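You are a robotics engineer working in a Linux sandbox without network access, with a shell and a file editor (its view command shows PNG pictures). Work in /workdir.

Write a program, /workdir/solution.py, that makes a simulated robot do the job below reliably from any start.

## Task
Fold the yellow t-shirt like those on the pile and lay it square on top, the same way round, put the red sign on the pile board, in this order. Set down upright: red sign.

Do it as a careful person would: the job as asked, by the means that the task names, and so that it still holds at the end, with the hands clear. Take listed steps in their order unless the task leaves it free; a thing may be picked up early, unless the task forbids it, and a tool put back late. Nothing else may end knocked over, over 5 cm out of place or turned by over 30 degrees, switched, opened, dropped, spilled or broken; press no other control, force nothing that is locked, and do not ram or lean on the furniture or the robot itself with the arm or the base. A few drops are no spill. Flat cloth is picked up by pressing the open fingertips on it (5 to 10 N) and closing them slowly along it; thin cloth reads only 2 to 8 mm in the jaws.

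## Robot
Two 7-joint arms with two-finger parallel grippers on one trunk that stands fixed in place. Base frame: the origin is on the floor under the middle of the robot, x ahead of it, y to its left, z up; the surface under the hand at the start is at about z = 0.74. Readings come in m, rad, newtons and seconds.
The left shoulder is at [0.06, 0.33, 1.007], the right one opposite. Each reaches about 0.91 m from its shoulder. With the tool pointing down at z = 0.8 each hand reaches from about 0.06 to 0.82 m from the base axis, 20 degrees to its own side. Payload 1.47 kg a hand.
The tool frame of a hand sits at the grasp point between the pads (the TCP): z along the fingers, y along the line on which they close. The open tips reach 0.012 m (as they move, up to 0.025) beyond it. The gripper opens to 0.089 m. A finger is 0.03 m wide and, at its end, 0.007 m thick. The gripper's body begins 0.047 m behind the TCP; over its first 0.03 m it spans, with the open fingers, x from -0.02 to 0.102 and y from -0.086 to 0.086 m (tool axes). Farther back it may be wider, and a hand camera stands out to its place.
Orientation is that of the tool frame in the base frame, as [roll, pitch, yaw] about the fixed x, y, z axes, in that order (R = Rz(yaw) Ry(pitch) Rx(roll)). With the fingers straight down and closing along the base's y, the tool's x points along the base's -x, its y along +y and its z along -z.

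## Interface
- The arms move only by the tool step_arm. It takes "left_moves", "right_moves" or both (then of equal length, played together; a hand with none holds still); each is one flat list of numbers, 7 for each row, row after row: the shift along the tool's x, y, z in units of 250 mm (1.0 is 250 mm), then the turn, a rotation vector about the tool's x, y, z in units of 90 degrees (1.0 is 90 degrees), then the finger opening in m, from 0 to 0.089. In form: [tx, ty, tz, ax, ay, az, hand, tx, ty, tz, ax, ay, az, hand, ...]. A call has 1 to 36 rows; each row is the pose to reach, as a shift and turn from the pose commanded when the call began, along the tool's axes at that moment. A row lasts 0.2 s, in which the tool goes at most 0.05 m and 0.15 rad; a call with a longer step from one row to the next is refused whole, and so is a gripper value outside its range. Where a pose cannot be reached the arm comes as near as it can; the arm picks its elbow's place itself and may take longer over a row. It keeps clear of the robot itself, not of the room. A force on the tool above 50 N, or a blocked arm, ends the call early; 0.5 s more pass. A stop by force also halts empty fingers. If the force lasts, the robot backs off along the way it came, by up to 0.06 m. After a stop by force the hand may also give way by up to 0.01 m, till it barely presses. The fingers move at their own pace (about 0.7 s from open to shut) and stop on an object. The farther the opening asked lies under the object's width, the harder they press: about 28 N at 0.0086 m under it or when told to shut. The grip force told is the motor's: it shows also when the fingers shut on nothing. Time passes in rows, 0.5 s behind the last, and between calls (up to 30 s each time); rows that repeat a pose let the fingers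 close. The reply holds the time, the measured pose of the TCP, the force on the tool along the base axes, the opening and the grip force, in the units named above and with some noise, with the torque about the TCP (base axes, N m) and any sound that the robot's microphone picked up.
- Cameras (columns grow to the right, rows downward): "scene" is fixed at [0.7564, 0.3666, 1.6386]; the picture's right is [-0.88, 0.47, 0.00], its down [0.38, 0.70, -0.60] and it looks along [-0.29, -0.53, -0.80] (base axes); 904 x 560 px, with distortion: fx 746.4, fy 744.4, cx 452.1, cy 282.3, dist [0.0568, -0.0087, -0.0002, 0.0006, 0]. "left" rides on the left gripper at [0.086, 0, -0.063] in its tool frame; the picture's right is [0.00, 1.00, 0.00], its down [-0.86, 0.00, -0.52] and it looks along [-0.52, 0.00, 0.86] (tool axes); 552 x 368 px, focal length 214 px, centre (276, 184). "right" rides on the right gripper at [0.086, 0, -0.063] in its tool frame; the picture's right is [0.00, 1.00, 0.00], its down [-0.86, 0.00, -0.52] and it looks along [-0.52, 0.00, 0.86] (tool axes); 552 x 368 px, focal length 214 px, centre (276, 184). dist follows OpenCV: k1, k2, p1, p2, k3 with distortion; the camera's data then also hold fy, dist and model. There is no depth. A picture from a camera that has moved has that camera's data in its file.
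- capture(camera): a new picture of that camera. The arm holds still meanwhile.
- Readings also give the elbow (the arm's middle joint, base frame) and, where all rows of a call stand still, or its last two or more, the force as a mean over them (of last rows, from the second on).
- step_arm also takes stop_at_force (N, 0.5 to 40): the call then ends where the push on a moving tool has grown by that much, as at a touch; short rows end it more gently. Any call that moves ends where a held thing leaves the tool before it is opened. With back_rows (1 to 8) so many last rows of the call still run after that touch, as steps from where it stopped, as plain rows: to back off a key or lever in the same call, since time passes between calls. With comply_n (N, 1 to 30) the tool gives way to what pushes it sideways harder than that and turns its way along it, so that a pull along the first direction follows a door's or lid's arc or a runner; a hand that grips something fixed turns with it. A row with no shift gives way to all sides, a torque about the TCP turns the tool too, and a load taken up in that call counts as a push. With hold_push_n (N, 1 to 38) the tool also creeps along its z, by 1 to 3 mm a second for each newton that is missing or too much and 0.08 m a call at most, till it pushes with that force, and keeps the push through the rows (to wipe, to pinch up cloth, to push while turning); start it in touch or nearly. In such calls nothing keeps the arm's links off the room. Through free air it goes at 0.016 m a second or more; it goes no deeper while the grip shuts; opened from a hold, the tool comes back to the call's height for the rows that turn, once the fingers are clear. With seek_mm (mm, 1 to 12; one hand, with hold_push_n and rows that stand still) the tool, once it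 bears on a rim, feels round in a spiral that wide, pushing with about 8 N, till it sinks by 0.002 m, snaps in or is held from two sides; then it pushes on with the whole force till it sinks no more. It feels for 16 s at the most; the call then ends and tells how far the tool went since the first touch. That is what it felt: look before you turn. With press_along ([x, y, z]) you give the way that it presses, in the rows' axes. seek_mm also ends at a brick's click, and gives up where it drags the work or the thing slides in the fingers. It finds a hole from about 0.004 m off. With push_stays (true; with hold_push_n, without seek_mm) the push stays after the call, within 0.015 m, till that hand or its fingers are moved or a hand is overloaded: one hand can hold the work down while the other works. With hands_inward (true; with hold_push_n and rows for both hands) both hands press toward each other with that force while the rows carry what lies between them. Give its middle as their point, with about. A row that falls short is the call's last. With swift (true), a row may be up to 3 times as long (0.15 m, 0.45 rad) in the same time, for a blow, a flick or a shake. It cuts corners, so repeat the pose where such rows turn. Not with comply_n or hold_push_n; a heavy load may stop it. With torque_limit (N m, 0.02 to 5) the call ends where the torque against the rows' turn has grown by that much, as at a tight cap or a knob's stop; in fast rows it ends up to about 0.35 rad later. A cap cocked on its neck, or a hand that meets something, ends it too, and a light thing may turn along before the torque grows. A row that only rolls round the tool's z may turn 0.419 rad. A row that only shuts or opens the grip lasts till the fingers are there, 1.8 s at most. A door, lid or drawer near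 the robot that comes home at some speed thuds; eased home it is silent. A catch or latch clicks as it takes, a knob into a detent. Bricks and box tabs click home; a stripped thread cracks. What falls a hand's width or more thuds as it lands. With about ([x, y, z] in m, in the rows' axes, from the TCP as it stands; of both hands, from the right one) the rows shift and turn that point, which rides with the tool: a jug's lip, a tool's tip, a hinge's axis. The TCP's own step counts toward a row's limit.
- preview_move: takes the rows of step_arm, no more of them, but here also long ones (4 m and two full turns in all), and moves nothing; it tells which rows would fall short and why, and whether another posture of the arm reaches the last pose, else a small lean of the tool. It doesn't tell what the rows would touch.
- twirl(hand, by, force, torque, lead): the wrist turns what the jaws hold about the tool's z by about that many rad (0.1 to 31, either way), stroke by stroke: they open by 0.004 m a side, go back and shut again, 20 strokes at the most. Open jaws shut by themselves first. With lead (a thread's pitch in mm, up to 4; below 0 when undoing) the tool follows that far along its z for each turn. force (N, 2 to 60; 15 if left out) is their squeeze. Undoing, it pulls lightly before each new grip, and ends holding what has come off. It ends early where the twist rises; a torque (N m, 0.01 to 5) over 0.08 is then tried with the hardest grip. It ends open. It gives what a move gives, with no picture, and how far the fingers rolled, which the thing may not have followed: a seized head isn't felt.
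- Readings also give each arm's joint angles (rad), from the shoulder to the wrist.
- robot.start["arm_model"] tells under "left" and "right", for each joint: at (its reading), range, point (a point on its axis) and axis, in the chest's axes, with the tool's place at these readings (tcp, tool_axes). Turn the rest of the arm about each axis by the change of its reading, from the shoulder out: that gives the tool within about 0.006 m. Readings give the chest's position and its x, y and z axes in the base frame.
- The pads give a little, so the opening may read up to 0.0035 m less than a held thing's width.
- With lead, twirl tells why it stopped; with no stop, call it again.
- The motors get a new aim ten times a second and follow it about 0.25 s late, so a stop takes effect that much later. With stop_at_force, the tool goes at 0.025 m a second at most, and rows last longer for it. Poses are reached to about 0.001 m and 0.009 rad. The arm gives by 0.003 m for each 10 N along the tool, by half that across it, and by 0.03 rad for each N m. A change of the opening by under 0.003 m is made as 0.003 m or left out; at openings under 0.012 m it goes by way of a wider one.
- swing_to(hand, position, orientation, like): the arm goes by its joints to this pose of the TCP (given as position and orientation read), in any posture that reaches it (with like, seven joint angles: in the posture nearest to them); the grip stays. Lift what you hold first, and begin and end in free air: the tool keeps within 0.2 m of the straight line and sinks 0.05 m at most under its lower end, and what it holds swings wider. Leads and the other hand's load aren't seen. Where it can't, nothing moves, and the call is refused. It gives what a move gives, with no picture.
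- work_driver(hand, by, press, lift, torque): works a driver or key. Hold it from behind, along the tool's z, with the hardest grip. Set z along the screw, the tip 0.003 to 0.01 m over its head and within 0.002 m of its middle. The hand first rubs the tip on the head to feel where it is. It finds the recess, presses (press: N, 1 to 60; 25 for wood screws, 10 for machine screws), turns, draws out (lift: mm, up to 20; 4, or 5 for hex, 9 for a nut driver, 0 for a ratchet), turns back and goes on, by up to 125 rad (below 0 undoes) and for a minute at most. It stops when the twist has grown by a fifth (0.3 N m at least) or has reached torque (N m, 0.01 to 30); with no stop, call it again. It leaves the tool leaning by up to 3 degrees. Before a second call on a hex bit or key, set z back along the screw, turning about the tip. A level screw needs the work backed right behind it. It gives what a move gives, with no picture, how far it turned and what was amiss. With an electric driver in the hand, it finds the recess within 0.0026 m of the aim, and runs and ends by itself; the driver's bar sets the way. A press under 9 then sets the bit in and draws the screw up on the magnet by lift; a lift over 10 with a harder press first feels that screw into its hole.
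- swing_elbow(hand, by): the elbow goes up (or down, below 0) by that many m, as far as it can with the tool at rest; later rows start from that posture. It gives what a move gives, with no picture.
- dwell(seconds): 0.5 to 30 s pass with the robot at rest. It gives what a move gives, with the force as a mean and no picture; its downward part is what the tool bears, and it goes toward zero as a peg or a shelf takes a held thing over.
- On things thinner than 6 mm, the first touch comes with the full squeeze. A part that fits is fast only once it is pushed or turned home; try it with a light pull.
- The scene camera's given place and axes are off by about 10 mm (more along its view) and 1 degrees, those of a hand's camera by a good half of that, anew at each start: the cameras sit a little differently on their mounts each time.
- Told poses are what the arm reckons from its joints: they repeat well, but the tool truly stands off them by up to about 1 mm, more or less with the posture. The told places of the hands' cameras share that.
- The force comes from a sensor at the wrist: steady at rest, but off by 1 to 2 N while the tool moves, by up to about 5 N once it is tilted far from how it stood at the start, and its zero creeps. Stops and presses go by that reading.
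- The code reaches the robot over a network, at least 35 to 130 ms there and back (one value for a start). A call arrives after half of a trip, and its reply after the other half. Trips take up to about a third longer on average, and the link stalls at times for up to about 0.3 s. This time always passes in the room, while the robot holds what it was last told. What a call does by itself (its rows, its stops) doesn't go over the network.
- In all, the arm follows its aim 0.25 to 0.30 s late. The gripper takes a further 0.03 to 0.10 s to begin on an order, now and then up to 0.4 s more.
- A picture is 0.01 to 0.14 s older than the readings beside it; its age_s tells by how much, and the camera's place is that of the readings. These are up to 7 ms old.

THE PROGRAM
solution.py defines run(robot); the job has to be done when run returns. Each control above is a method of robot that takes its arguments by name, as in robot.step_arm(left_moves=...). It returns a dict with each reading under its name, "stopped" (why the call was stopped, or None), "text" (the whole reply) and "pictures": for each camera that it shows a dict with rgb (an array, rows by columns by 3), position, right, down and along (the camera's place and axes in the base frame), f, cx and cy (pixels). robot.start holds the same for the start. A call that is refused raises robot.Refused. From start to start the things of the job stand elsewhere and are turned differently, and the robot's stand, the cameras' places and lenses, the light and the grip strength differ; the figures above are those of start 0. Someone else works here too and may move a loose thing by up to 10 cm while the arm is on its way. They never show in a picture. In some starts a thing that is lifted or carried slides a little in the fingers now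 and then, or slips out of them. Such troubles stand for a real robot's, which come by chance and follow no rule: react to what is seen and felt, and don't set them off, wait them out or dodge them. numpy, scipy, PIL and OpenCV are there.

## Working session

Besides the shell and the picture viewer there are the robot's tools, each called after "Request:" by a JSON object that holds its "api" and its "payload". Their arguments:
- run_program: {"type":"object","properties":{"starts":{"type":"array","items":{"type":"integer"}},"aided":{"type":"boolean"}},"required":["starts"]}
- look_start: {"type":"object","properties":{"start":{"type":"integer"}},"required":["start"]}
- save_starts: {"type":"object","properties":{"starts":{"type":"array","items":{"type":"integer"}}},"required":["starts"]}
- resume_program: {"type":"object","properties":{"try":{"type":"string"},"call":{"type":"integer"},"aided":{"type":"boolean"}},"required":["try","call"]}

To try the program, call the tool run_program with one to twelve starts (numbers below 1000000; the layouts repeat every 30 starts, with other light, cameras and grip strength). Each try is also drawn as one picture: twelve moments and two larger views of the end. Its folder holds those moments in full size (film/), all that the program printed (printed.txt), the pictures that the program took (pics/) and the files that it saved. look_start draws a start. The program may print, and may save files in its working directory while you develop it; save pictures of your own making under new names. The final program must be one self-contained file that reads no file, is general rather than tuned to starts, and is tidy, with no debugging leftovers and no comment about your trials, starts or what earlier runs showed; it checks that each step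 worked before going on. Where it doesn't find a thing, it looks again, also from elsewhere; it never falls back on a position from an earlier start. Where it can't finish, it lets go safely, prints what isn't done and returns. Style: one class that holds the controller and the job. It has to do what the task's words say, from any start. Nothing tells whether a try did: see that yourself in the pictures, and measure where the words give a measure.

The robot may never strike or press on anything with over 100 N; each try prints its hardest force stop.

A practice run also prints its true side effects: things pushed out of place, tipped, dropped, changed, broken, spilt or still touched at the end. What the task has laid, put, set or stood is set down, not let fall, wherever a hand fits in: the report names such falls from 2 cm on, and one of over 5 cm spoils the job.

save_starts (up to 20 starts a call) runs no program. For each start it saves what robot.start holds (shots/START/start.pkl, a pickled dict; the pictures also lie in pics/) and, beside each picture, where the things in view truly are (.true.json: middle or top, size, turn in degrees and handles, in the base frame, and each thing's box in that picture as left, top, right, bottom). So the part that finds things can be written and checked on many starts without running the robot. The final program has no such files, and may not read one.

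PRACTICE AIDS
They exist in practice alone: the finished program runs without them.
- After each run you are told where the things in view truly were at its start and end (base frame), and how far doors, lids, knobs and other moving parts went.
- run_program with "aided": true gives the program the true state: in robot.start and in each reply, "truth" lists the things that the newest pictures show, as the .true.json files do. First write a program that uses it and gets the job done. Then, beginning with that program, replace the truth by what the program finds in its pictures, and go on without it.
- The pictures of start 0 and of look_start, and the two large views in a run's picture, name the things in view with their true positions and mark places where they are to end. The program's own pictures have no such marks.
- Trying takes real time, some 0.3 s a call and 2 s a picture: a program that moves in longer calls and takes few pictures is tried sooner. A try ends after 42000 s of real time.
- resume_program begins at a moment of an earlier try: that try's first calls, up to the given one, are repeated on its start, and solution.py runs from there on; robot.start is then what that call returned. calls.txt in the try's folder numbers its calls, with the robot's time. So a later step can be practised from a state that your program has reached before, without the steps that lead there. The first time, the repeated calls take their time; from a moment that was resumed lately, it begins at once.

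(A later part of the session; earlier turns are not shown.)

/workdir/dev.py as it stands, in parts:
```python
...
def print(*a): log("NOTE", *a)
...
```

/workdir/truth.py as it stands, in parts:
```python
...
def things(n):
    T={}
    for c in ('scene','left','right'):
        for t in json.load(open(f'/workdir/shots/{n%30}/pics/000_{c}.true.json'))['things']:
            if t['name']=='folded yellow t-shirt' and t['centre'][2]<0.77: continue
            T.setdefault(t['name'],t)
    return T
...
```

```bash
cd /workdir && cat src/40_cloth.py src/50_job.py
```

```text
    # ---- Handling cloth ----

    def pinch_pose(self, hand, point, wanted, tilt, facing):
        """Fingertips on the table at a point, and their closing direction.

        As the reach demands, the hand is tilted about its closing line, and then turned.
        """
        for turn in np.radians([0, 15, -15, 30, -30, 45, -45, 60, -60]):
            closing = np.cos(turn) * wanted + np.sin(turn) * self.across(wanted)
            ahead = self.across(closing)
            ahead *= np.sign(ahead @ (point - SHOULDER[hand][:2]))
            for degrees in range(tilt, 50, 4):
                sine = np.sin(np.radians(degrees))
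                pose = self.aim(point + 0.02 * sine * ahead, TABLE + 0.015 * sine,
                                self.yaw_for(hand, closing, facing), degrees * ahead, 0)
                if self.reaches(hand, pose + [*(0.02 * closing), 0.03, 0, 0, 0, 0]):
                    return pose, closing
        raise RuntimeError("the cloth lies out of reach")

    def has_room(self, point):
        return self.distance(self.blocked)[self.cell(point)] > 0.01

    def pinch(self, spots, opening=0.04, sweep=True, tilt=0, facing=130, height=0.003):
        """Pinch up cloth that lies so high; spots maps hands to a point and the closing direction.

        With sweep, one finger stays on the point and the other comes in from that direction,
        so that an edge is taken without pulling at the rest.
        """
        shut, start = {}, {}
        for hand, (point, closing) in spots.items():
            shut[hand], closing = self.pinch_pose(hand, point, closing, tilt, facing)
            middle = point + sweep * closing * opening / 2
            tips = middle + closing * opening / 2, middle - closing * opening / 2
            if TABLE + height < PILE_TOP and not all(map(self.has_room, tips)):
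                raise RuntimeError("there is no room for the fingers")
            start[hand] = shut[hand] + [*(middle - point), height + 0.002, 0, 0, 0, opening]
        idle = {hand: self.rest(hand) for hand in HANDS if hand not in spots and not self.holds(hand)}
        above = lambda lift: {hand: start[hand] + [0, 0, lift, 0, 0, 0, 0] for hand in spots}
        if not self.move({**idle, **above(0.12)}, above(0.03), {**start, "pace": 0.015}):
            raise RuntimeError("the hand was stopped on its way down")
        closed = {hand: self.aim(shut[hand][:2], grip=0) for hand in spots}
        self.move({hand: self.aim() for hand in spots} | {"rows": 2}, closed | {"rows": 5}, closed,
                  hold_push_n=7)
        if all(map(self.holds, spots)):
            return True
        self.let_go({hand: np.zeros(2) for hand in spots})
        return False

    def let_go(self, strokes):
        """Open the hands, stroke the pinched edge down flat, and lift them off."""
        ends = {hand: self.pose[hand][:2] + stroke for hand, stroke in strokes.items()}
        self.move({hand: self.aim(grip=0.022) for hand in ends},
                  {hand: self.aim(end, grip=0.03) for hand, end in ends.items()} | {"pace": 0.02},
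                  {hand: self.aim(z=self.pose[hand][2] + 0.12) for hand in ends})

    def abreast(self, x, z, span, ahead=0, toe=25):
        """Poses that hold a line square across the lane."""
        return {hand: self.aim((x, self.lane + SIDE[hand] * span / 2), z, 90, self.toe(hand, toe, ahead))
                for hand in HANDS}

    def stretch(self, x, z, span, most, force):
        """Lift what both hands hold, and draw them apart until it is taut; give their distance."""
        self.carry({hand: self.aim(z=max(self.pose[hand][2], TABLE + 0.1)) for hand in HANDS},
                   self.abreast(x, z, span, 20))
        if abs(self.reading["left_ft_force"][1] - self.reading["right_ft_force"][1]) < force:
            self.move(self.abreast(x, z, most, 20) | {"pace": 0.01}, stop_at_force=force)
        if not all(map(self.holds, HANDS)):
            raise RuntimeError("the shirt slipped")
        return self.pose[LEFT][1] - self.pose[RIGHT][1]

    def lay_down(self, span, drop, end):
        """Lay what hangs between the hands onto the table, drawing it toward the robot."""
        far = min(end + drop + 0.08, self.edge + 0.46)
        self.carry(self.abreast(far, TABLE + drop + 0.06, span, 45) | {"pace": 0.03},
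                   self.abreast(far, TABLE + drop + 0.05, span, 45) | {"rows": 2},
                   self.abreast(end + 0.06, TABLE + 0.06, span, 5) | {"pace": 0.04},
                   self.abreast(end, TABLE + 0.02, span) | {"pace": 0.03})
        self.let_go({hand: np.array([-0.04, 0]) for hand in HANDS})

    def pinch_corner(self, hand, shirt, direction):
        """Pinch the shirt's farthest point in a direction."""
        free = (self.distance(self.blocked) > 0.03) & (GRID[..., 0] > self.edge + 0.03)
        points = GRID[shirt & free & (np.linalg.norm(GRID - SHOULDER[hand][:2], axis=2) < 0.845)]
        if not len(points):
            raise RuntimeError("the shirt doesn't lie free on the table")
        reach = points @ direction
        end = points[reach > reach.max() - 0.003].mean(axis=0)
        outward = self.unit(end - points[np.linalg.norm(points - end, axis=1) < 0.04].mean(axis=0))
        ahead = self.unit(outward + 2 * self.unit(end - SHOULDER[hand][:2]))
        return self.pinch({hand: (end - 0.016 * outward, self.across(ahead))}, 0.045, sweep=False)

    def take_lowest(self, holder, height):
        """Let the shirt hang from one hand, lay out its tail, and pinch the tip with the other."""
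        hand = RIGHT if holder == LEFT else LEFT
        self.carry({holder: self.aim(z=self.pose[holder][2] + 0.09), hand: self.rest(hand)},
                   {holder: self.aim((self.edge + 0.36, self.lane), 1.28, 110, self.toe(holder, 10, 55))},
                   {holder: self.aim((self.edge / 2 + 0.16, self.lane + SIDE[holder] * 0.11), TABLE + height,
                                     lean=self.toe(holder, 20))})
        for _ in range(3):
            self.move({hand: self.aim((self.edge + 0.25, self.lane + SIDE[hand] * 0.15), 1.0, 90,
                                      self.toe(hand, 20), WIDE)})
            shirt = self.find_shirt(self.colours([self.snap(hand)], TABLE + 0.004), 0.002)
            if shirt is not None and self.pinch_corner(hand, shirt, [0.95, SIDE[hand] * 0.3]):
                return
        raise RuntimeError("the shirt's lowest corner couldn't be pinched")

    # ---- Spreading ----

    def shirt_outline(self, half, place):
        """An outline laid with its collar at (x, y) and its length at an angle."""
        points = np.array(half + [(down, -out) for down, out in half[::-1]])
        axis = np.array([np.cos(place[2]), np.sin(place[2])])
        return place[:2] + points @ np.array([axis, self.across(axis)])

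    def fit(self, mismatch, guess, steps):
        simplex = np.vstack([guess, guess + np.diag(steps)])
        result = minimize(mismatch, guess, method="Nelder-Mead",
                          options={"initial_simplex": simplex, "xatol": 5e-4, "fatol": 1e-3})
        return result.x, result.fun

    def fit_diagonal(self, shirt, line):
        """Match the shirt as it lies when it was held by a cuff and the opposite hem corner."""
        beyond = GRID[..., 0] > line + 0.08

        def mismatch(place):
            model = self.polygon(self.shirt_outline(OUTLINE, place))
            return self.area((model ^ shirt) & beyond) / max(self.area(shirt & beyond), 0.01)

        fits = []
        for side in (1, -1):
            cuff, hem = np.array(CUFF) * [1, side], np.array(HEM) * [1, -side]
            angle = -side * np.pi / 2 - np.arctan2(*(cuff - hem)[::-1])
            middle = Rotation.from_euler("z", angle).apply([*(cuff + hem) / 2, 0])[:2]
            guess = np.array([line - middle[0], self.lane - middle[1], angle])
            place, left_over = self.fit(mismatch, guess, [0.015, 0.015, 0.08])
            fits.append((place, left_over + (abs(place[2] - angle) > 0.4)))
        return min(fits, key=lambda found: found[1])

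    def fit_flat(self, shirt):
        """Match the shirt as it lies flat with its collar near, whatever its sleeves do."""
        def mismatch(place):
            missing = self.polygon(self.shirt_outline(TRUNK, place)) & ~shirt
            extra = shirt & ~self.polygon(self.shirt_outline(OUTLINE, place))
            return self.area(missing | extra) / self.area(shirt)

        points = GRID[shirt]
        guess = np.array([points[:, 0].max() - HEM[0], points[:, 1].mean(), 0])
        return self.fit(mismatch, guess, [0.015, 0.015, 0.08])

    def edge_near(self, shirt, point, outward):
        """Where the shirt really ends on the line through a point."""
        along, aside = self.local(point, outward)
        strip = shirt & (np.abs(aside) < 0.006) & (np.abs(along) < 0.04)
        if not strip.any() or along[strip].max() > 0.035:
            raise RuntimeError("the shirt's edge isn't where it should be")
        return point + outward * along[strip].max()

    def take_diagonal(self, shirt, face_up):
        """Get hold of two opposite corners, stretch the shirt between them, and lay it down.

        The shirt ends face down if the left hand has the wearer's right side.
        """
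        points = GRID[shirt] - GRID[shirt].mean(axis=0)
        heaped = self.area(shirt) < 0.075
        farthest = self.unit(points[np.linalg.norm(points, axis=1).argmax()])
        if not self.pinch_corner(LEFT, shirt, farthest if heaped else [0.7, -0.7 if face_up else 0.7]):
            return
        self.take_lowest(LEFT, 0.09 if heaped else 0.22)
        if heaped:
            self.let_go({LEFT: np.zeros(2)})
            self.take_lowest(RIGHT, 0.22)
        span = np.linalg.norm(self.pose[LEFT][:3] - self.pose[RIGHT][:3])
        self.lay_down(self.stretch(self.edge + 0.25, 1.12, span, 0.58, 2.5) - 0.01, 0.28, self.edge + 0.05)

    def lay_by_shoulders(self, shirt, place, hold, depth):
        """Take the shirt by its top edge, so far out from the middle, and lay it flat, collar near."""
        seam = self.unit(np.subtract(OUTLINE[3], NECK))
        top = CUFF + self.unit(np.subtract(OUTLINE[3], CUFF)) * (CUFF[1] - hold) / 0.867
        points = self.shirt_outline([top, top + self.across(seam)], place)
        spots = {}
        ends = [(points[0], points[1] - points[0]), (points[3], points[2] - points[3])]
        for hand, (point, outward) in zip(HANDS, sorted(ends, key=lambda end: -end[0][1])):
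            spots[hand] = self.edge_near(shirt, point, outward) - depth * outward, outward
        if self.pinch(spots, depth + 0.015, facing=100):
            span = np.linalg.norm(self.pose[LEFT][:2] - self.pose[RIGHT][:2])
            span = self.stretch(self.edge + 0.3, 1.2, span, span + 0.03, 2.5)
            self.lay_down(span, HEM[0] - top[0], self.edge + top[0] + depth)

    def spread(self):
        """Bring the shirt to lie flat and face down; give its collar's place and its long axis."""
        lays = 0
        for _ in range(18):
            shirt, face_up = self.look()
            flat, flaw = self.fit_flat(shirt)
            diagonal, diagonal_flaw = self.fit_diagonal(shirt, self.edge + 0.05)
            if flaw < 0.025 + 0.018 * lays and not face_up:
                return flat[:2], np.array([np.cos(flat[2]), np.sin(flat[2])])
            lays += 1
            try:
                if diagonal_flaw < 0.1 and lays <= 2:
                    self.lay_by_shoulders(shirt, diagonal, 0.145, 0.02)
                elif flaw < 0.15 and not face_up and lays <= 4:
                    self.lay_by_shoulders(shirt, flat, 0.18, 0.016)
                else:
                    lays = 0
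                    self.take_diagonal(shirt, face_up)
            except self.troubles:
                self.put_down()
        raise RuntimeError("the shirt couldn't be spread")

    # ---- Folding ----

    def fold_over(self, goals, height, stroke, toe):
        """Carry what the hands pinch over to their goals in a low arc, and lay it down."""
        steps, strokes = [{} for _ in range(6)], {}
        for hand, goal in goals.items():
            start, way = self.pose[hand], goal - self.pose[hand][:2]
            strokes[hand] = stroke * self.unit(way)
            for step, angle in zip(steps, np.linspace(0, np.pi, 7)[1:]):
                share = (1 - np.cos(angle)) / 2
                rise = share * height + 0.3 * np.linalg.norm(way) * np.sin(angle)
                lean = start[4:6] + share * (self.toe(hand, toe) - start[4:6] if toe else 0)
                step[hand] = self.aim(start[:2] + share * way, start[2] + rise, lean=lean)
        self.carry(*steps)
        self.let_go(strokes)

    def fold_side(self, hand, collar, axis):
        """Fold in one side: first the hem corner, then the sleeve, then whatever still sticks out."""
        outward = SIDE[hand] * self.across(axis)
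        down, out = self.local(collar, axis)
        out = SIDE[hand] * out

        def tip(mask):
            score = np.where(mask, out, -1)
            return np.array([np.clip(down[score > score.max() - 0.003].mean(), 0.03, HEM[0] - 0.02), score.max()])

        shirt, _ = self.look()
        parts = [(np.abs(down - HEM[0] + 0.03) < 0.008, CREASE_AT_HEM), (down < 0.25, CREASE_AT_SLEEVE)]
        todo = [(part, crease, tip(shirt & part)) for part, crease in parts[::1 if HEM_FIRST else -1]]
        for _ in range(6):
            part, crease, unfolded = todo[0] if todo else (True, CREASE_AT_SLEEVE, tip(shirt))
            if not todo and unfolded[1] < crease + 0.025:
                return
            end = collar + tip(shirt & part) @ [axis, outward]
            inset = next((inset for inset in (0.024, 0.035, 0.05) if self.has_room(end + (0.043 - inset) * outward)), 0.065)
            if self.pinch({hand: (end - inset * outward, outward)}, height=0.005):
                goal = collar + unfolded[0] * axis + (2 * crease - unfolded[1] + inset) * outward
                self.fold_over({hand: goal}, 0.014, 0.025 if unfolded[0] < 0.25 else HEM_STROKE, 0)
                todo = todo[1:]
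            shirt, _ = self.look()
        raise RuntimeError("a side of the shirt doesn't stay folded")

    def fold_half(self, collar, axis):
        """Fold the hem up to the shoulders."""
        down, out = self.local(collar, axis)
        for inset in (0.025, 0.032, 0.04):
            shirt, _ = self.look()
            end = out[shirt & (np.abs(down - down[shirt].max() + 0.04) < 0.015)]
            half = max(np.ptp(end) / 2 - inset - 0.003, 0.053)
            spots, goals = {}, {}
            for hand in HANDS:
                outward = SIDE[hand] * self.across(axis)
                aside = (end.min() + end.max()) / 2 + SIDE[hand] * half
                hem = down[shirt & (np.abs(out - aside) < 0.01)].max(initial=0.3)
                spots[hand] = collar + (hem - inset) * axis + aside * self.across(axis), 0.5 * axis + 0.866 * outward
                goals[hand] = collar + (HEM_SHORT + inset + HEM[0] - min(hem, HEM[0])) * axis + (half + HALF_WIDEN) * outward
            if self.pinch(spots, tilt=28, facing=170, height=0.006):
                self.fold_over(goals, 0.02, HALF_STROKE, 22)
                return
        raise RuntimeError("the hem couldn't be pinched")

    # ---- Stacking ----

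    def misfit(self, shirt, axis):
        """By how much the folded shirt differs in size from the pile, or falls short of a rectangle."""
        size = np.array([np.ptp(place[shirt]) for place in self.local(ORIGIN, axis)])
        return max(np.abs(size - self.pile[2] - 0.005).max(), (size.prod() - self.area(shirt)) / size[0])

    def take_by_crease(self, axis, tolerance):
        down, out = self.local(ORIGIN, axis)
        for _ in range(3):
            shirt, _ = self.look(0.012)
            if self.misfit(shirt, axis) > tolerance:
                raise RuntimeError("the shirt isn't folded neatly")
            middle = np.mean(np.percentile(out[shirt], [5, 95]))
            spots = {}
            for hand in HANDS:
                aside = middle + SIDE[hand] * 0.062
                crease = down[shirt & (np.abs(out - aside) < 0.01)].max(initial=0)
                spots[hand] = ORIGIN + (crease - 0.03) * axis + aside * self.across(axis), axis
            if self.pinch(spots, 0.05, tilt=8, facing=270, height=0.012):
                return
        raise RuntimeError("the folded shirt couldn't be pinched")

    def stack(self, axis):
        """Lift the folded shirt by its crease and lay it onto the pile, which turns it face up."""
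        middle, ahead, size = self.pile
        drop, far, near = size[0] - 0.03, size[0] / 2, 0.03 - size[0] / 2

        def over(along, z, lean):
            return {hand: self.aim(middle + along * ahead + SIDE[hand] * 0.062 * self.across(ahead), z,
                                   self.yaw_for(hand, ahead, 270),
                                   lean * ahead - SIDE[hand] * 8 * self.across(ahead)) for hand in HANDS}

        self.carry({hand: self.aim(self.pose[hand][:2] - 0.06 * axis, TABLE + 0.14) for hand in HANDS},
                   {hand: self.aim(z=PILE_TOP + drop + 0.05) for hand in HANDS},
                   over(0, PILE_TOP + drop + 0.05, 30), over(far + 0.015, PILE_TOP + drop + 0.035, 60),
                   over(far + 0.015, PILE_TOP + drop + 0.025, 60) | {"rows": 2},
                   over(near + 0.04, PILE_TOP + 0.05, 15) | {"pace": 0.03},
                   over(near, PILE_TOP + 0.02, 10) | {"pace": 0.02})
        self.let_go({hand: -0.04 * ahead for hand in HANDS})

    def offset_on_pile(self):
        """How far the shirt reaches past the pile's edges, or its print lies from the one below."""
        self.move({LEFT: self.rest(LEFT)})
        mask, chest = self.pile_top(PILE_TOP + 0.008)
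        middle, axis, size = self.pile
        past = max(np.abs(place[mask]).max() - half for place, half in zip(self.local(middle, axis), size / 2))
        return np.inf if chest is None else max(past, np.linalg.norm(chest - self.chest))

    def unstack(self):
        """Take the shirt off the pile again."""
        middle, axis, _ = self.pile
        for aside in (0, 0.05, -0.05):
            spot = middle - 0.05 * axis + aside * self.across(axis)
            if self.pinch({RIGHT: (spot, self.across(axis))}, 0.06, sweep=False, height=0.075):
                break
        self.put_down()

    # ---- The job ----

    def put_down(self):
        """Leave the shirt lying in the lane, with both hands open above it."""
        loaded = [hand for hand in HANDS if self.holds(hand)][:1]
        free = [hand for hand in HANDS if hand not in loaded]
        self.move({hand: self.aim(grip=max(self.pose[hand][6], 0.03)) for hand in free},
                  {hand: self.aim(z=max(self.pose[hand][2], 0.92)) for hand in free},
                  {hand: self.rest(hand) for hand in free})
        for hand in loaded:
            self.move({hand: self.aim(z=max(self.pose[hand][2], 1.05))},
                      {hand: self.aim((self.edge + 0.3, self.lane), 1.2, 90, (30, 0))},
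                      {hand: self.aim((self.edge + 0.12, self.lane), TABLE + 0.05, lean=(0, 0))})
            self.let_go({hand: np.zeros(2)})
        self.move({hand: self.rest(hand) for hand in HANDS})
        for hand in HANDS:
            self.swing_home(hand)

    def fold_and_stack(self, attempts=4):
        """Get the shirt onto the pile, starting over after a bad result; tell whether it lies neatly."""
        for attempt in range(attempts):
            last, carried = attempt == attempts - 1, False
            try:
                collar, axis = self.spread()
                for hand in HANDS:
                    self.fold_side(hand, collar, axis)
                self.fold_half(collar, axis)
                self.measure_pile()
                self.take_by_crease(axis, np.inf if last else 0.025)
                carried = True
                self.stack(axis)
                neat = self.offset_on_pile() < 0.02
                if neat or last:
                    return neat
            except self.troubles as trouble:
                print("Starting over:", trouble)
                self.put_down()
            if carried:
                self.unstack()
        raise RuntimeError("the shirt couldn't be folded")

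    def do_job(self):
        undone = ["the shirt isn't folded neatly on the pile", "the sign isn't on the board"]
        try:
            self.survey()
            self.park_sign()
            if self.fold_and_stack():
                undone.pop(0)
            self.place_sign()
            undone.pop()
            self.move({hand: self.rest(hand) for hand in HANDS})
        except self.troubles as trouble:
            print("Stopped:", trouble)
            self.give_up()
        print("Not done: " + "; ".join(undone) if undone else "Done.")

    def give_up(self):
        """Lower whatever is still held, let go, and lift the hands clear."""
        for hand in HANDS:
            try:
                if self.holds(hand):
                    self.move({hand: self.aim(z=TABLE + 0.012)}, stop_at_force=4)
                self.move({hand: self.aim(grip=0.06), "rows": 3}, {hand: self.aim(z=max(self.pose[hand][2], 0.98))})
            except self.troubles as trouble:
                print(f"The {hand} hand couldn't be drawn back:", trouble)
```

```bash
cd /workdir && cat dev.py dev_log.py starts.py | cut -c1-220; cat build.sh; cat mock2.py
```

```text
import traceback, inspect
def print(*a): log("NOTE", *a)
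class Dev(ShirtFolder):
    hang = False
    def let_go(self, strokes):
        if inspect.stack(0)[1].function in ("fold_over", "stack"): self.robot.capture(camera="scene")
        super().let_go(strokes)
    def carry(self, *steps, **k):
        if self.hang and inspect.stack(0)[1].function == "stack":
            super().carry(*steps[:3]); self.robot.capture(camera="scene"); steps = steps[3:]
        super().carry(*steps, **k)
    def survey(self):
        super().survey(); log("SURVEY", self.edge, self.lane, self.pile)
    def look(self, *a):
        r = super().look(*a); log("LOOK", "area", round(self.area(r[0]), 4), "star", r[1], "lane", round(self.lane, 3)); return r
    def pinch(self, spots, *a, **k):
        r = super().pinch(spots, *a, **k); log("PINCH", {h: np.round(np.r_[s], 3).tolist() for h, s in spots.items()}, r); return r
    def fit_flat(self, shirt):
        self._flat = super().fit_flat(shirt); return self._flat
    def fit_diagonal(self, *a):
        r = super().fit_diagonal(*a); log("FIT", self._flat[0].round(3), round(self._flat[1], 3), round(r[1], 3)); return r
    def lay_by_shoulders(self, shirt, place, *a):
        log("RELAY", a); super().lay_by_shoulders(shirt, place, *a)
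    def fold_half(self, *a):
        log("HALF"); super().fold_half(*a)
    def put_down(self):
        log("TROUBLE", __import__("sys").exc_info()[1]); super().put_down()
    def misfit(self, shirt, axis):
        r = super().misfit(shirt, axis); size = np.array([np.ptp(p[shirt]) for p in self.local(ORIGIN, axis)])
        log("NOTE package", size.round(3), "fill %.2f misfit %.3f" % (self.area(shirt) / size.prod(), r)); return r
    def offset_on_pile(self):
        r = super().offset_on_pile(); log("NOTE offset %.3f" % r); return r
    def fold_and_stack(self): return super().fold_and_stack(1)
VAR = {  # hem first, crease at hem, hem stroke, half stroke, widen, hang picture
    0: (1, .08, .025, 0, .004, 0), 1: (1, .07, .025, 0, .004, 1), 2: (0, .08, .025, 0, .004, 0), 3: (1, .06, .025, 0, .004, 0),
    7: (1, .08, .025, .01, .01, 1), 8: (0, .07, .025, 0, .01, 1), 11: (1, .07, .01, .01, .004, 0), 12: (1, .08, .01, 0, .01, 0),
    14: (0, .06, .025, .01, .004, 0), 19: (1, .07, .025, 0, .01, 0), 24: (1, .06, .01, 0, .01, 1), 29: (1, .08, .035, 0, 0, 0)}
def job(b, n):
    v = VAR.get(n, VAR[0]); b.hang = v[5]
    globals().update(HEM_FIRST=v[0], CREASE_AT_HEM=v[1], HEM_STROKE=v[2], HALF_STROKE=v[3], HALF_WIDEN=v[4])
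    b.do_job()
def run(robot):
    b = Dev(Spy(robot))
    try: job(b, STARTS[tuple(robot.start["left_position"][:2])])
    except Exception: log(traceback.format_exc())

# ======== development wrapper ========
import time as _time
_LOG = open("log.txt", "w")
def log(*a): _LOG.write(" ".join(map(str, a)) + "\n"); _LOG.flush()
class Spy:
    def __init__(s, robot): s.r = robot; s.start = robot.start; s.Refused = robot.Refused; s.n = 0; s.truth = None
    def __getattr__(s, name):
        def call(**kw):
            t = _time.time()
            for k in kw:
                if k.endswith("_moves"): kw[k] = [float(v) for v in kw[k]]
            r = getattr(s.r, name)(**kw); s.n += 1
            if name == "capture":
                s.truth = r.get("truth")
                x = [(t["own_corners"], t["neck"], t.get("lies_open"), t["top_z"]) for t in s.truth or [] if t["name"] == "yellow t-shirt" and "own_corners" in t]
                log(f"#{s.n} pic", kw["camera"], *x)
            elif "time_s" in r:
                hs = [h for h in HANDS if h + "_moves" in kw or kw.get("hand") == h]
                n = max([len(v) // 7 for k, v in kw.items() if k.endswith("_moves")] or [0])
                log(f"#{s.n} t={r['time_s']:.1f} real={_time.time()-t:.0f} n={n}", *[f"| {h[0]} {np.round(r[h+'_position'],3).tolist()} w={r[h+'_width']} g={r[h+'_grip_force']} f={r[h+'_ft_force']} q={np.round(r[h+'_join
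                for line in r["text"].split("\n"):
                    if line and not line.startswith(("time_s", "left_", "right_", "chest ", "left joints", "right joints", "truth")): log("      TEXT", line[:200])
            return r
        return call
STARTS = {(0.4527, 0.0959): 0, (0.4935, 0.0838): 1, (0.3889, 0.0451): 2, (0.3669, 0.1364): 3, (0.3863, 0.0643): 4, (0.4572, 0.0726): 5, (0.4472, 0.1186): 6, (0.4352, 0.1582): 7, (0.4282, 0.1755): 8, (0.4467, 0.1214): 9, 
cd /workdir; cat src/*.py dev_log.py starts.py dev.py > solution.py
"""Dry run with synthetic masks: reach, clearance, row limits."""
import sys,os,inspect,numpy as np,runpy
os.chdir('/tmp'); sys.path.insert(0,'/workdir')
from mock import Mock
from truth import things,corners
from scipy.spatial.transform import Rotation as Rot
G=runpy.run_path('/workdir/solution.py'); globals().update({k:v for k,v in G.items() if not k.startswith("__") and k!="print"})
class M(Mock):
    def step_arm(s,**kw):
        if kw.get('stop_at_force')==2.5:
            for h in HANDS: kw[h+'_moves']=kw[h+'_moves'][:21]
        r=super().step_arm(**kw)
        for h in HANDS:
            if s.r[h+'_width']==0: s.r[h+'_width']=0.026 if any(f.function=='take_sign' for f in inspect.stack(0)) else 0.003
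        return s.reply()
def make(n):
    T=things(n); c=np.array(T['yellow t-shirt']['centre'][:2])
    class D(Dev):
        worst=(9,''); far=(0,''); k=0
        def survey(s):
            for h in HANDS: s.swing_home(h)
            s.edge=min((0.275,0.325,0.375),key=lambda v:abs(v-(c[0]-0.24))); s.lane=c[1]-0.03; s.blocked=np.zeros(GRID.shape[:2],bool)
            p=T['folded yellow t-shirt']; a=np.radians(p['yaw']+90); s.pile=(np.array(p['centre'][:2]),np.array([np.cos(a),np.sin(a)]),np.array([.217,.181])); s.sign=np.array(T['red sign']['centre'][:2]); s.chest=s.pile[0]
        def snap(s,h): return None
        def measure_pile(s): s.over_pile()
        def colours(s,*a):
            z=np.zeros(GRID.shape[:2],bool); return dict(seen=~z,green=~s.polygon(corners(T['pile board'])),yellow=s.on_pile(0),red=z)
        def map_room(s,*a): pass
        def look(s,*a): return super().look(*a)[0],getattr(s,'j',0)==2 and n%2==0
        def see_sign(s): return s.sign,np.array([0,1.]),(.06,.026)
        def pile_top(s,h): s.over_pile(); return s.on_pile(0),s.chest
        def move_sign(s,spot,axis):
            super().move_sign(spot,axis); s.sign=spot; return True
        def find_shirt(s,v,*a):
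            f=[x.function for x in inspect.stack(0)]; e,l=s.edge,s.lane; flat=np.array([e,l,0.05*(n%3-1)])
            if 'take_lowest' in f: return s.polygon(np.array([[e+.05,l-.05],[e+.05,l+.05],[e+.36,l-0.02]]))
            if not {'fold_side','fold_half','take_by_crease'}&set(f):
                s.j=getattr(s,'j',0)+1
                if s.j==1: return np.linalg.norm(GRID-c,axis=2)<0.11
                if s.j==2: return s.polygon(s.shirt_outline([(0.05,.24),(.13,.162),(.36,.162)],flat))
                if s.j==3:
                    side=1 if n%2 else -1; cuff,hem=np.array(CUFF)*[1,side],np.array(HEM)*[1,-side]; a=-side*np.pi/2-np.arctan2(*(cuff-hem)[::-1]); m=Rot.from_euler('z',a).apply([*(cuff+hem)/2,0])[:2]
                    return s.polygon(s.shirt_outline(OUTLINE,np.array([e+.05-m[0],l-m[1],a])))&(GRID[...,0]>e+.05)
                if s.j==4: return s.polygon(s.shirt_outline(OUTLINE[:-2]+[(.183,.14),(.435,.14)],flat))
                return s.polygon(s.shirt_outline(OUTLINE,flat))
            if 'fold_side' in f:
                s.k+=1
                if s.k%3: return s.polygon(s.shirt_outline(OUTLINE if n%2 else TRUNK,flat))
            if 'fold_side' in f or 'fold_half' in f: return s.polygon(s.shirt_outline([(0,.092),(.435,.07)],flat))
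            if 'take_by_crease' in f: return s.polygon(s.shirt_outline([(0,.092),(.229,.092)],flat))
            return s.polygon(s.shirt_outline(TRUNK,flat))
        def plan(s,steps):
            rows=super().plan(steps); who='/'.join(x.function for x in inspect.stack(0)[2:5])
            for r in rows:
                s.worst=min(s.worst,(round(s.clearance(r),3),who))
                for h in HANDS:
                    tcp,turn=s.tool(h,r[h]); al=turn.apply([0,0,1]); arm=tcp-SHOULDER[h]
                    s.far=max(s.far,(round(np.linalg.norm(arm-0.247*al-0.076*s.unit(arm-(arm@al)*al)),3),who))
            return rows
    return D
for n in map(int,sys.argv[1:]):
    m=M(n); b=make(n)(Spy(m))
    try: job(b,n); e=''
    except RuntimeError as x: e=str(x)+' '+'/'.join(f.name for f in __import__('traceback').extract_tb(x.__traceback__)[2:])
    print(n,round(m.t),*b.worst,*b.far,e)
print({l for l in open('/tmp/log.txt') if 'TROUBLE' in l or 'NOTE St' in l or 'NOTE Not' in l})
```

```bash
cd /workdir && for f in sm.py fin.py pf.py view.py tr.py truth.py; do echo "## $f"; cat $f; done; ls runs | tail -30; nproc
```

```text
## sm.py
import sys,re,glob
for n in sys.argv[2:]:
    out=[]; k=0
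    for l in open(f'runs/{sys.argv[1]}_start{n}/log.txt'):
        w=l.split()
        if l.startswith('#'): k=w[0]
        elif l.startswith('FIT'): out.append(f'{k}:f{w[-2]}/d{w[-1]}')
        elif l.startswith('PINCH'): out.append('p' if w[-1]=='True' else 'PFAIL')
        elif l.startswith('LOOK'): out.append('*' if 'True' in l else '') 
        elif l.startswith(('RELAY','TROUBLE','Runtime','NOTE')) or 'Error' in l or 'Refused' in l: out.append('['+l.strip()[:70].replace('RELAY ','')+']')
        elif 'TEXT' in l and 'changed by as much' not in l: out.append(f'<{k} {l.strip()[5:75]}>')
    print(n,' '.join(x for x in out if x))
## fin.py
"""per start: lengthwise fold, package, and the pile at the end"""
from view import *
ims=[]; run=sys.argv[1]
for n in sys.argv[2:]:
    d=f'runs/{run}_start{n}'; ev=events(d); b=folder(d,ev)
    H=after(ev,'HALF')
    if not H: continue
    P=H[-1][0]; y=P[-1]['truth'][1][1] if P[-1]['truth'] else b.lane
    im=disp(merged(b,[load(p) for p in P],TABLE+0.008),(b.edge-.02,b.edge+.48),(y-.14,y+.14),1.25); cv2.putText(im,n,(3,12),0,0.45,(255,255,255),1); ims.append(im)
    i=[i for i,e in enumerate(ev) if e['line' if 'line' in e else 'kind'].startswith('NOTE package')]
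    if not i: ims+=[im[:9]*0]*2; continue
    P=[x for x in ev[:i[-1]] if x['kind']=='pic'][-2:]
    ims.append(disp(merged(b,[load(p) for p in P],TABLE+0.015),(b.edge-.04,b.edge+.28),(y-.15,y+.15),1.95))
    i=[i for i,e in enumerate(ev) if e.get('line','').startswith('NOTE offset')]
    if not i: ims+=[im[:9]*0]; continue
    e=[x for x in ev[:i[-1]] if x['kind']=='pic'][-1]; c=b.pile[0]; im=disp(b.top_view(load(e),0.80)[0],(c[0]-.16,c[0]+.16),(c[1]-.15,c[1]+.15),1.95)
    q=[c+s*b.pile[1]*b.pile[2][0]/2+t*b.across(b.pile[1])*b.pile[2][1]/2 for s,t in ((1,1),(1,-1),(-1,-1),(-1,1))]
    cv2.polylines(im,[np.int32([[(c[1]+.15-y)/CELL*1.95,(c[0]+.16-x)/CELL*1.95] for x,y in q])],True,(0,0,255),1); ims.append(im)
rows=[]
h=max(i.shape[0] for i in ims); W=[max(i.shape[1] for i in ims[k::3]) for k in range(3)]
ims=[cv2.copyMakeBorder(i,0,h-i.shape[0],0,W[k%3]-i.shape[1],0) for k,i in enumerate(ims)]
cv2.imwrite('v/a.png',tile([np.hstack(ims[k:k+3]) for k in range(0,len(ims),3)],2))
## pf.py
"""pf.py RUN N[:lo-hi].. [all]: looks before (failed) pinches, with the pinch drawn"""
from view import *
ims=[]; run=sys.argv[1]; every='all' in sys.argv; K=1.0; cols=7
for a in sys.argv[2:]:
    if a=='all': continue
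    if a.startswith('c='): cols=int(a[2:]); continue
    n,_,sel=a.partition(':'); lo,hi=[int(x) for x in sel.split('-')] if sel else (0,9999)
    d=f'runs/{run}_start{n}'; ev=events(d); b=folder(d,ev); last=None
    lines=open(d+'/log.txt').read().split('\n'); W=[]
    for i,l in enumerate(lines):
        if l.startswith('PINCH'):
            k=[j for j in range(i) if re.match(r'#\d+ t=',lines[j])][-2 if l.endswith('False') else -1]
            W.append(' '.join(re.findall(r'w=([\d.]+)',lines[k])))
    j=-1
    for i,e in enumerate(ev):
        if e['kind']=='LOOK': last=[x for x in ev[:i] if x['kind']=='pic'][-2:]
        if e['kind']=='PINCH':
            j+=1
            if not(every or e['line'].endswith('False')) or not lo<=last[0]['n']<=hi: continue
            s=ast.literal_eval(e['line'][6:e['line'].rindex('}')+1]); im=sheet(b,last,f"{n} #{last[0]['n']} {W[j]}",K,hy=0.27)
            lane=b.lane if abs(b.lane-0.07)<0.08 else 0.1
            for v in s.values():
                p=np.array(v[:2]); q=p+0.04*np.array(v[2:]); f=lambda p:(int((lane+.27-p[1])/CELL*K),int((b.edge+.52-p[0])/CELL*K))
                cv2.line(im,f(p),f(q),(0,0,255),1); cv2.circle(im,f(p),2,(0,0,255),1)
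            ims.append(im)
cv2.imwrite('v/a.png',tile(ims,cols))
## view.py
"""view.py looks RUN N.. | scene RUN N.. : contact sheets of a run"""
from off import *
import sys,re,ast
def events(d):
    files=[f for f in sorted(glob.glob(d+'/pics/*.png')) if '/000_' not in f]; ev=[]; k=0
    for l in open(d+'/log.txt'):
        m=re.match(r'#(\d+) pic (\w+) ?(.*)',l)
        if m and k<len(files):
            t=None
            if m[3]:
                try: t=ast.literal_eval(m[3][:m[3].index(')')+1])
                except Exception: pass
            ev.append(dict(kind='pic',n=int(m[1]),hand=m[2],file=files[k],truth=t)); k+=1
        elif not l.startswith(('#',' ')): ev.append(dict(kind=l.split()[0] if l.split() else '',line=l.strip()))
    return ev
def load(e): return dict(loadpic(e['file']),hand=e['hand'])
def folder(d,ev=None):
    ev=ev or events(d); b=ShirtFolder(R0); P=[load(e) for e in ev if e['kind']=='pic'][:10]
    try: b.mount=pickle.load(open(d+'/mount.pkl','rb'))
    except Exception: b.calibrate(P); pickle.dump(b.mount,open(d+'/mount.pkl','wb'))
    s=[e for e in ev if e['kind']=='SURVEY'][0]['line']; v=[float(x) for x in re.findall(r'-?\d+\.\d*(?:e-?\d+)?',s)]
    b.edge,b.lane=v[:2]; b.pile=(np.array(v[2:4]),np.array(v[4:6]),np.array(v[6:8])); b.blocked=np.zeros(GRID.shape[:2],bool)
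    return b
def merged(b,P,h):
    rgb=np.zeros(GRID.shape[:2]+(3,),np.uint8); least=np.full(GRID.shape[:2],np.inf)
    for p in P:
        v,seen=b.top_view(p,h); pl=b.camera(p)[0]; sl=np.linalg.norm(GRID-pl[:2],axis=2)/(pl[2]-h); m=seen&(sl<least); rgb[m]=v[m]; least[m]=sl[m]
    return rgb
def looks(ev):
    out=[]
    for i,e in enumerate(ev):
        if e['kind']=='LOOK':
            P=[x for x in ev[:i] if x['kind']=='pic'][-2:]; out.append((P,e['line']))
    return out
def sheet(b,P,label,k=0.8,h=TABLE+0.004,hy=0.3):
    lane=b.lane if abs(b.lane-0.07)<0.08 else 0.1
    xr=(b.edge-0.04,b.edge+0.52); yr=(lane-hy,lane+hy)
    im=disp(merged(b,[load(p) for p in P],h),xr,yr,k)
    t=P[-1]['truth']
    if t:
        for j,p in enumerate(t[0]+[t[1]]):
            cv2.putText(im,['h0','h1','c0','c1','n'][j],(int((yr[1]-p[1])/CELL*k)-6,int((xr[1]-p[0])/CELL*k)+4),0,0.4,(255,0,0),1)
    cv2.putText(im,label,(3,12),0,0.45,(255,255,255),1); return im
if __name__=='__main__':
    mode,run=sys.argv[1:3]; ims=[]; cols=6
    for a in sys.argv[3:]:
        if a.startswith('k='): K=float(a[2:]); continue
        if a.startswith('c='): cols=int(a[2:]); continue
        n,_,sel=a.partition(':'); d=f'runs/{run}_start{n}'; ev=events(d); lo,hi=[int(x) for x in sel.split('-')] if sel else (0,9999)
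        if mode=='looks':
            b=folder(d,ev)
            ims+=[sheet(b,P,f"{n} #{P[0]['n']}",globals().get('K',0.8)) for P,l in looks(ev) if lo<=P[0]['n']<=hi]
        else:
            for e in ev:
                if e['kind']=='pic' and lo<=e['n']<=hi and (e['hand']=='scene' or mode=='all'):
                    im=cv2.imread(e['file']); im=im[:,130:780] if e['hand']=='scene' else im
                    im=cv2.resize(im,None,fx=globals().get('K',0.5),fy=globals().get('K',0.5),interpolation=cv2.INTER_AREA)
                    cv2.putText(im,f"{n} #{e['n']}",(3,12),0,0.45,(0,0,255),1); ims.append(im)
    cv2.imwrite('v/a.png',tile(ims,cols))
def after(ev,kind):
    """the looks that follow events of a kind"""
    out=[]; tag=None
    for i,e in enumerate(ev):
        if e['kind']==kind: tag=e['line']
        if e['kind']=='LOOK' and tag: out.append(([x for x in ev[:i] if x['kind']=='pic'][-2:],tag)); tag=None
    return out
## tr.py
from view import *
run=sys.argv[1]
for a in sys.argv[2:]:
    n,lo=a.split(':'); d=f'runs/{run}_start{n}'; ev=events(d); b=folder(d,ev); last=None
    for e in ev:
        if e['kind']=='FIT': v=[float(x) for x in re.findall(r'-?\d+\.\d*',e['line'])]; c,ax=np.array(v[:2]),np.array([np.cos(v[2]),np.sin(v[2])])
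        if e['kind']=='pic' and e['n']>=int(lo) and e['truth'] and e['truth']!=last:
            last=e['truth']; P=np.array(last[0]+[last[1]])
            on=np.linalg.norm(P[4,:2]-b.pile[0])<0.18
            o,x=(b.pile[0]+b.pile[1]*0.109,-b.pile[1]) if on else (c,ax)
            print(n,'#%d'%e['n'],'pile' if on else 'tabl',' '.join('%s(%4d %4d %3d)'%(k,1e3*(p[:2]-o)@x,1e3*(p[:2]-o)@b.across(x),1e3*(p[2]-TABLE)) for k,p in zip(('h0','h1','c0','c1','n'),P)),last[3])
## truth.py
import json,numpy as np
def things(n):
    T={}
    for c in ('scene','left','right'):
        for t in json.load(open(f'/workdir/shots/{n%30}/pics/000_{c}.true.json'))['things']:
            if t['name']=='folded yellow t-shirt' and t['centre'][2]<0.77: continue
            T.setdefault(t['name'],t)
    return T
def corners(t):
    a=np.radians(t['yaw']); R=np.array([[np.cos(a),-np.sin(a)],[np.sin(a),np.cos(a)]])
    return np.array(t.get('centre',t.get('top'))[:2])+(np.array([[1,1],[1,-1],[-1,-1],[-1,1]])*np.array(t['size'][:2])/2)@R.T
009_start0
009_start1
009_start11
009_start12
009_start14
009_start2
009_start21
009_start24
009_start29
009_start4
009_start7
009_start8
010_start0
010_start1
010_start11
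010_start12
010_start29
010_start8
011_start0
011_start1
011_start11
011_start12
011_start14
011_start19
011_start2
011_start24
011_start29
011_start3
011_start7
011_start8
2
```

```bash
cd /workdir && python sm.py 011 0 1 2 3 7 8 11 12 14 19 24 29; python fin.py 011 0 1 2 3 7 8 11 12 14 19 24 29; cat mock.py | head -60; python -c "
from truth import *
for k,v in things(8).items(): print(k,v)"
```

```text
0 <#31 stopped in row 11 (right hand): the held thing left the tool; the comm> #47:f3.386/d0.521 p p p #66:f0.874/d0.274 p p #80:f0.509/d0.044 [(0.145, 0.02)] p #89:f0.073/d0.251 [(0.18, 0.016)] p #98:f0.05/d0.237 p p p p p [NOTE package [0.223 0.209] fill 0.84 misfit 0.034] p [NOTE offset 0.024] [NOTE Not done: the shirt isn't folded neatly on the pile]
1 #33:f3.453/d0.634 p p p #53:f0.855/d0.073 [(0.145, 0.02)] p #62:f0.113/d0.242 [(0.18, 0.016)] p #71:f0.052/d0.231 p p p p PFAIL PFAIL PFAIL [NOTE Starting over: the hem couldn't be pinched] [TROUBLE the hem couldn't be pinched] [NOTE Stopped: the shirt couldn't be folded] [NOTE Not done: the shirt isn't folded neatly on the pile; the sign isn]
2 #33:f3.522/d0.656 p p p #53:f0.747/d0.078 [(0.145, 0.02)] p #62:f0.14/d0.295 [(0.18, 0.016)] p #71:f0.049/d0.228 p p p p p [NOTE package [0.234 0.186] fill 0.89 misfit 0.021] p [NOTE offset 0.044] [NOTE Not done: the shirt isn't folded neatly on the pile]
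3 #33:f3.53/d0.571 p p p #53:f0.868/d0.258 p p * #66:f0.352/d0.092 [(0.145, 0.02)] p #75:f0.088/d0.246 [(0.18, 0.016)] p #84:f0.045/d0.226 p p p p p [NOTE package [0.209 0.179] fill 0.93 misfit 0.013] p [NOTE offset 0.008] [NOTE Done.]
7 #35:f3.359/d0.618 p p p #54:f0.553/d0.071 [(0.145, 0.02)] p #63:f0.104/d0.291 [(0.18, 0.016)] PFAIL #69:f0.105/d0.291 [(0.18, 0.016)] PFAIL #75:f0.108/d0.289 [(0.18, 0.016)] PFAIL #81:f0.114/d0.285 p p #95:f0.602/d0.032 [(0.145, 0.02)] p #104:f0.097/d0.249 [(0.18, 0.016)] p #113:f0.045/d0.222 p p p p p [NOTE package [0.227 0.197] fill 0.90 misfit 0.020] p [NOTE offset 0.019] [NOTE Done.]
8 #33:f3.529/d0.542 p p p #53:f0.981/d0.197 p p p * #73:f0.188/d0.201 p p * #87:f0.469/d0.039 [(0.145, 0.02)] p #96:f0.075/d0.229 [(0.18, 0.016)] p #105:f0.042/d0.215 <#109 stops so far: 1, the hardest at 115 N> <#109 stopped in row 18 (left hand): the force on the tool passed its limit > [NOTE Starting over: the hand was stopped on its way down] [TROUBLE the hand was stopped on its way down] <#110 stops so far: 1, the hardest at 115 N> <#111 stops so far: 1, the hardest at 115 N> <#112 stops so far: 1, the hardest at 115 N> <#113 stops so far: 1, the hardest at 115 N> [NOTE Stopped: the shirt couldn't be folded] <#114 stops so far: 1, the hardest at 115 N> <#115 stops so far: 1, the hardest at 115 N> [NOTE Not done: the shirt isn't folded neatly on the pile; the sign isn]
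11 #33:f3.47/d0.637 p p p #53:f0.558/d0.042 [(0.145, 0.02)] p #62:f0.075/d0.263 [(0.18, 0.016)] p #71:f0.04/d0.239 p p p p PFAIL PFAIL PFAIL [NOTE Starting over: the hem couldn't be pinched] [TROUBLE the hem couldn't be pinched] [NOTE Stopped: the shirt couldn't be folded] [NOTE Not done: the shirt isn't folded neatly on the pile; the sign isn]
12 #33:f3.445/d0.538 p p p #53:f0.556/d0.311 p p * #67:f0.468/d0.032 [(0.145, 0.02)] p #76:f0.085/d0.23 [(0.18, 0.016)] p #85:f0.04/d0.247 PFAIL p p p p PFAIL p [NOTE package [0.205 0.205] fill 0.91 misfit 0.019] p [NOTE offset 0.022] [NOTE Not done: the shirt isn't folded neatly on the pile]
14 #33:f3.397/d0.635 p p p #53:f0.779/d0.069 [(0.145, 0.02)] p #62:f0.08/d0.237 [(0.18, 0.016)] p #71:f0.037/d0.227 p p p p PFAIL PFAIL PFAIL [NOTE Starting over: the hem couldn't be pinched] [TROUBLE the hem couldn't be pinched] [NOTE Stopped: the shirt couldn't be folded] [NOTE Not done: the shirt isn't folded neatly on the pile; the sign isn]
19 #33:f3.508/d0.54 p p p #53:f0.788/d0.157 p p #66:f1.067/d0.457 p p p * #86:f0.476/d0.054 [(0.145, 0.02)] p #95:f0.062/d0.226 [(0.18, 0.016)] p #104:f0.045/d0.21 p p p p p [NOTE package [0.221 0.184] fill 0.89 misfit 0.020] p [NOTE offset 0.012] <#173 stopped in row 8 (right hand): the held thing left the tool; the comma> [NOTE Done.]
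24 #33:f3.399/d1.533 p p p #53:f0.777/d0.278 p p #67:f0.646/d0.029 [(0.145, 0.02)] p #76:f0.106/d0.218 [(0.18, 0.016)] p #85:f0.076/d0.221 [(0.18, 0.016)] p #94:f0.061/d0.225 p p p p PFAIL PFAIL PFAIL [NOTE Starting over: the hem couldn't be pinched] [TROUBLE the hem couldn't be pinched] [NOTE Stopped: the shirt couldn't be folded] [NOTE Not done: the shirt isn't folded neatly on the pile; the sign isn]
29 #33:f3.298/d0.616 p p p * #53:f0.721/d0.084 [(0.145, 0.02)] p #62:f0.07/d0.257 [(0.18, 0.016)] p #71:f0.046/d0.228 p p p p p [NOTE package [0.207 0.193] fill 0.92 misfit 0.018] p [NOTE offset 0.019] [NOTE Done.]
"""Dry run of solution.py against a stand-in robot: catches Python errors and over-long rows."""
import sys,pickle,json,numpy as np,runpy
from scipy.spatial.transform import Rotation as Rot
class Refused(Exception): pass
class Mock:
    Refused=Refused
    def __init__(s,n):
        s.start=pickle.load(open(f'/workdir/shots/{n}/start.pkl','rb'))
        s.start['truth']=[t for c in ('scene','left','right') for t in json.load(open(f'/workdir/shots/{n}/pics/000_{c}.true.json'))['things']]
        s.r=dict(s.start); s.t=0
    def reply(s):
        s.r['time_s']=s.t; s.r['text']=''; return dict(s.r)
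    def capture(s,camera): return s.reply()
    def dwell(s,seconds): s.t+=seconds; return s.reply()
    def swing_to(s,hand,position,orientation,like=None):
        s.r[hand+'_position']=position; s.r[hand+'_orientation']=orientation; return s.reply()
    def step_arm(s,left_moves=None,right_moves=None,**kw):
        for h,m in (('left',left_moves),('right',right_moves)):
            if m is None: continue
            m=np.array(m).reshape(-1,7); assert len(m)<=36
            P=np.vstack([np.zeros(3),m[:,:3]*.25]); Q=Rot.from_rotvec(np.vstack([np.zeros(3),m[:,3:6]*np.pi/2]))
            k=3 if kw.get('swift') else 1
            d=np.linalg.norm(np.diff(P,axis=0),axis=1); rv=(Q[:-1].inv()*Q[1:]).as_rotvec(); a=np.linalg.norm(rv,axis=1)
            roll=(np.linalg.norm(rv[:,:2],axis=1)<0.01)&(d<0.001)
            assert d.max()<=0.05*k and (a<=np.where(roll,0.419,0.15*k)).all(),(d,a)
            assert m[:,6].min()>=0 and m[:,6].max()<=0.089
            R=Rot.from_euler('xyz',s.r[h+'_orientation'])
            s.r[h+'_position']=(s.r[h+'_position']+R.apply(P[-1])).round(4).tolist(); s.r[h+'_orientation']=(R*Q[-1]).as_euler('xyz').tolist(); s.r[h+'_width']=m[-1,6]
            n=len(m)
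        s.t+=0.2*n+0.5
        return s.reply()
if __name__=='__main__':
    for n in map(int,sys.argv[1:]):
        m=Mock(n); runpy.run_path('/workdir/solution.py')['run'](m); print(n,'ok',round(m.t))
yellow t-shirt {'name': 'yellow t-shirt', 'centre': [0.611, 0.128, 0.774], 'corners': [[0.712, 0.134, 0.751], [0.568, 0.237, 0.749], [0.509, 0.117, 0.749], [0.676, 0.023, 0.745]], 'top_z': 0.861, 'own_corners': [[0.67, 0.134, 0.742], [0.629, 0.129, 0.741], [0.574, 0.226, 0.741], [0.657, 0.052, 0.741]], 'lies_open': 0.2, 'neck': [0.518, 0.135, 0.741], 'box': [500, 194, 599, 285]}
red sign {'name': 'red sign', 'centre': [0.447, -0.19, 0.758], 'size': [0.056, 0.026, 0.036], 'yaw': -90.0, 'tilt': 0, 'foot_top_z': [0.74, 0.776], 'box': [383, 289, 413, 326]}
pile board {'name': 'pile board', 'top': [0.709, -0.239, 0.749], 'size': [0.25, 0.33], 'yaw': -92.0}
shirt basket {'name': 'shirt basket', 'centre': [0.655, 0.425, 0.765], 'size': [0.264, 0.225, 0.05], 'yaw': -105.0, 'tilt': 0, 'foot_top_z': [0.74, 0.79], 'box': [538, 150, 678, 233]}
folded yellow t-shirt {'name': 'folded yellow t-shirt', 'centre': [0.756, -0.236, 0.78], 'size': [0.189, 0.229, 0.021], 'yaw': -91.0, 'tilt': 0, 'foot_top_z': [0.77, 0.79], 'box': [474, 320, 650, 452]}
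```

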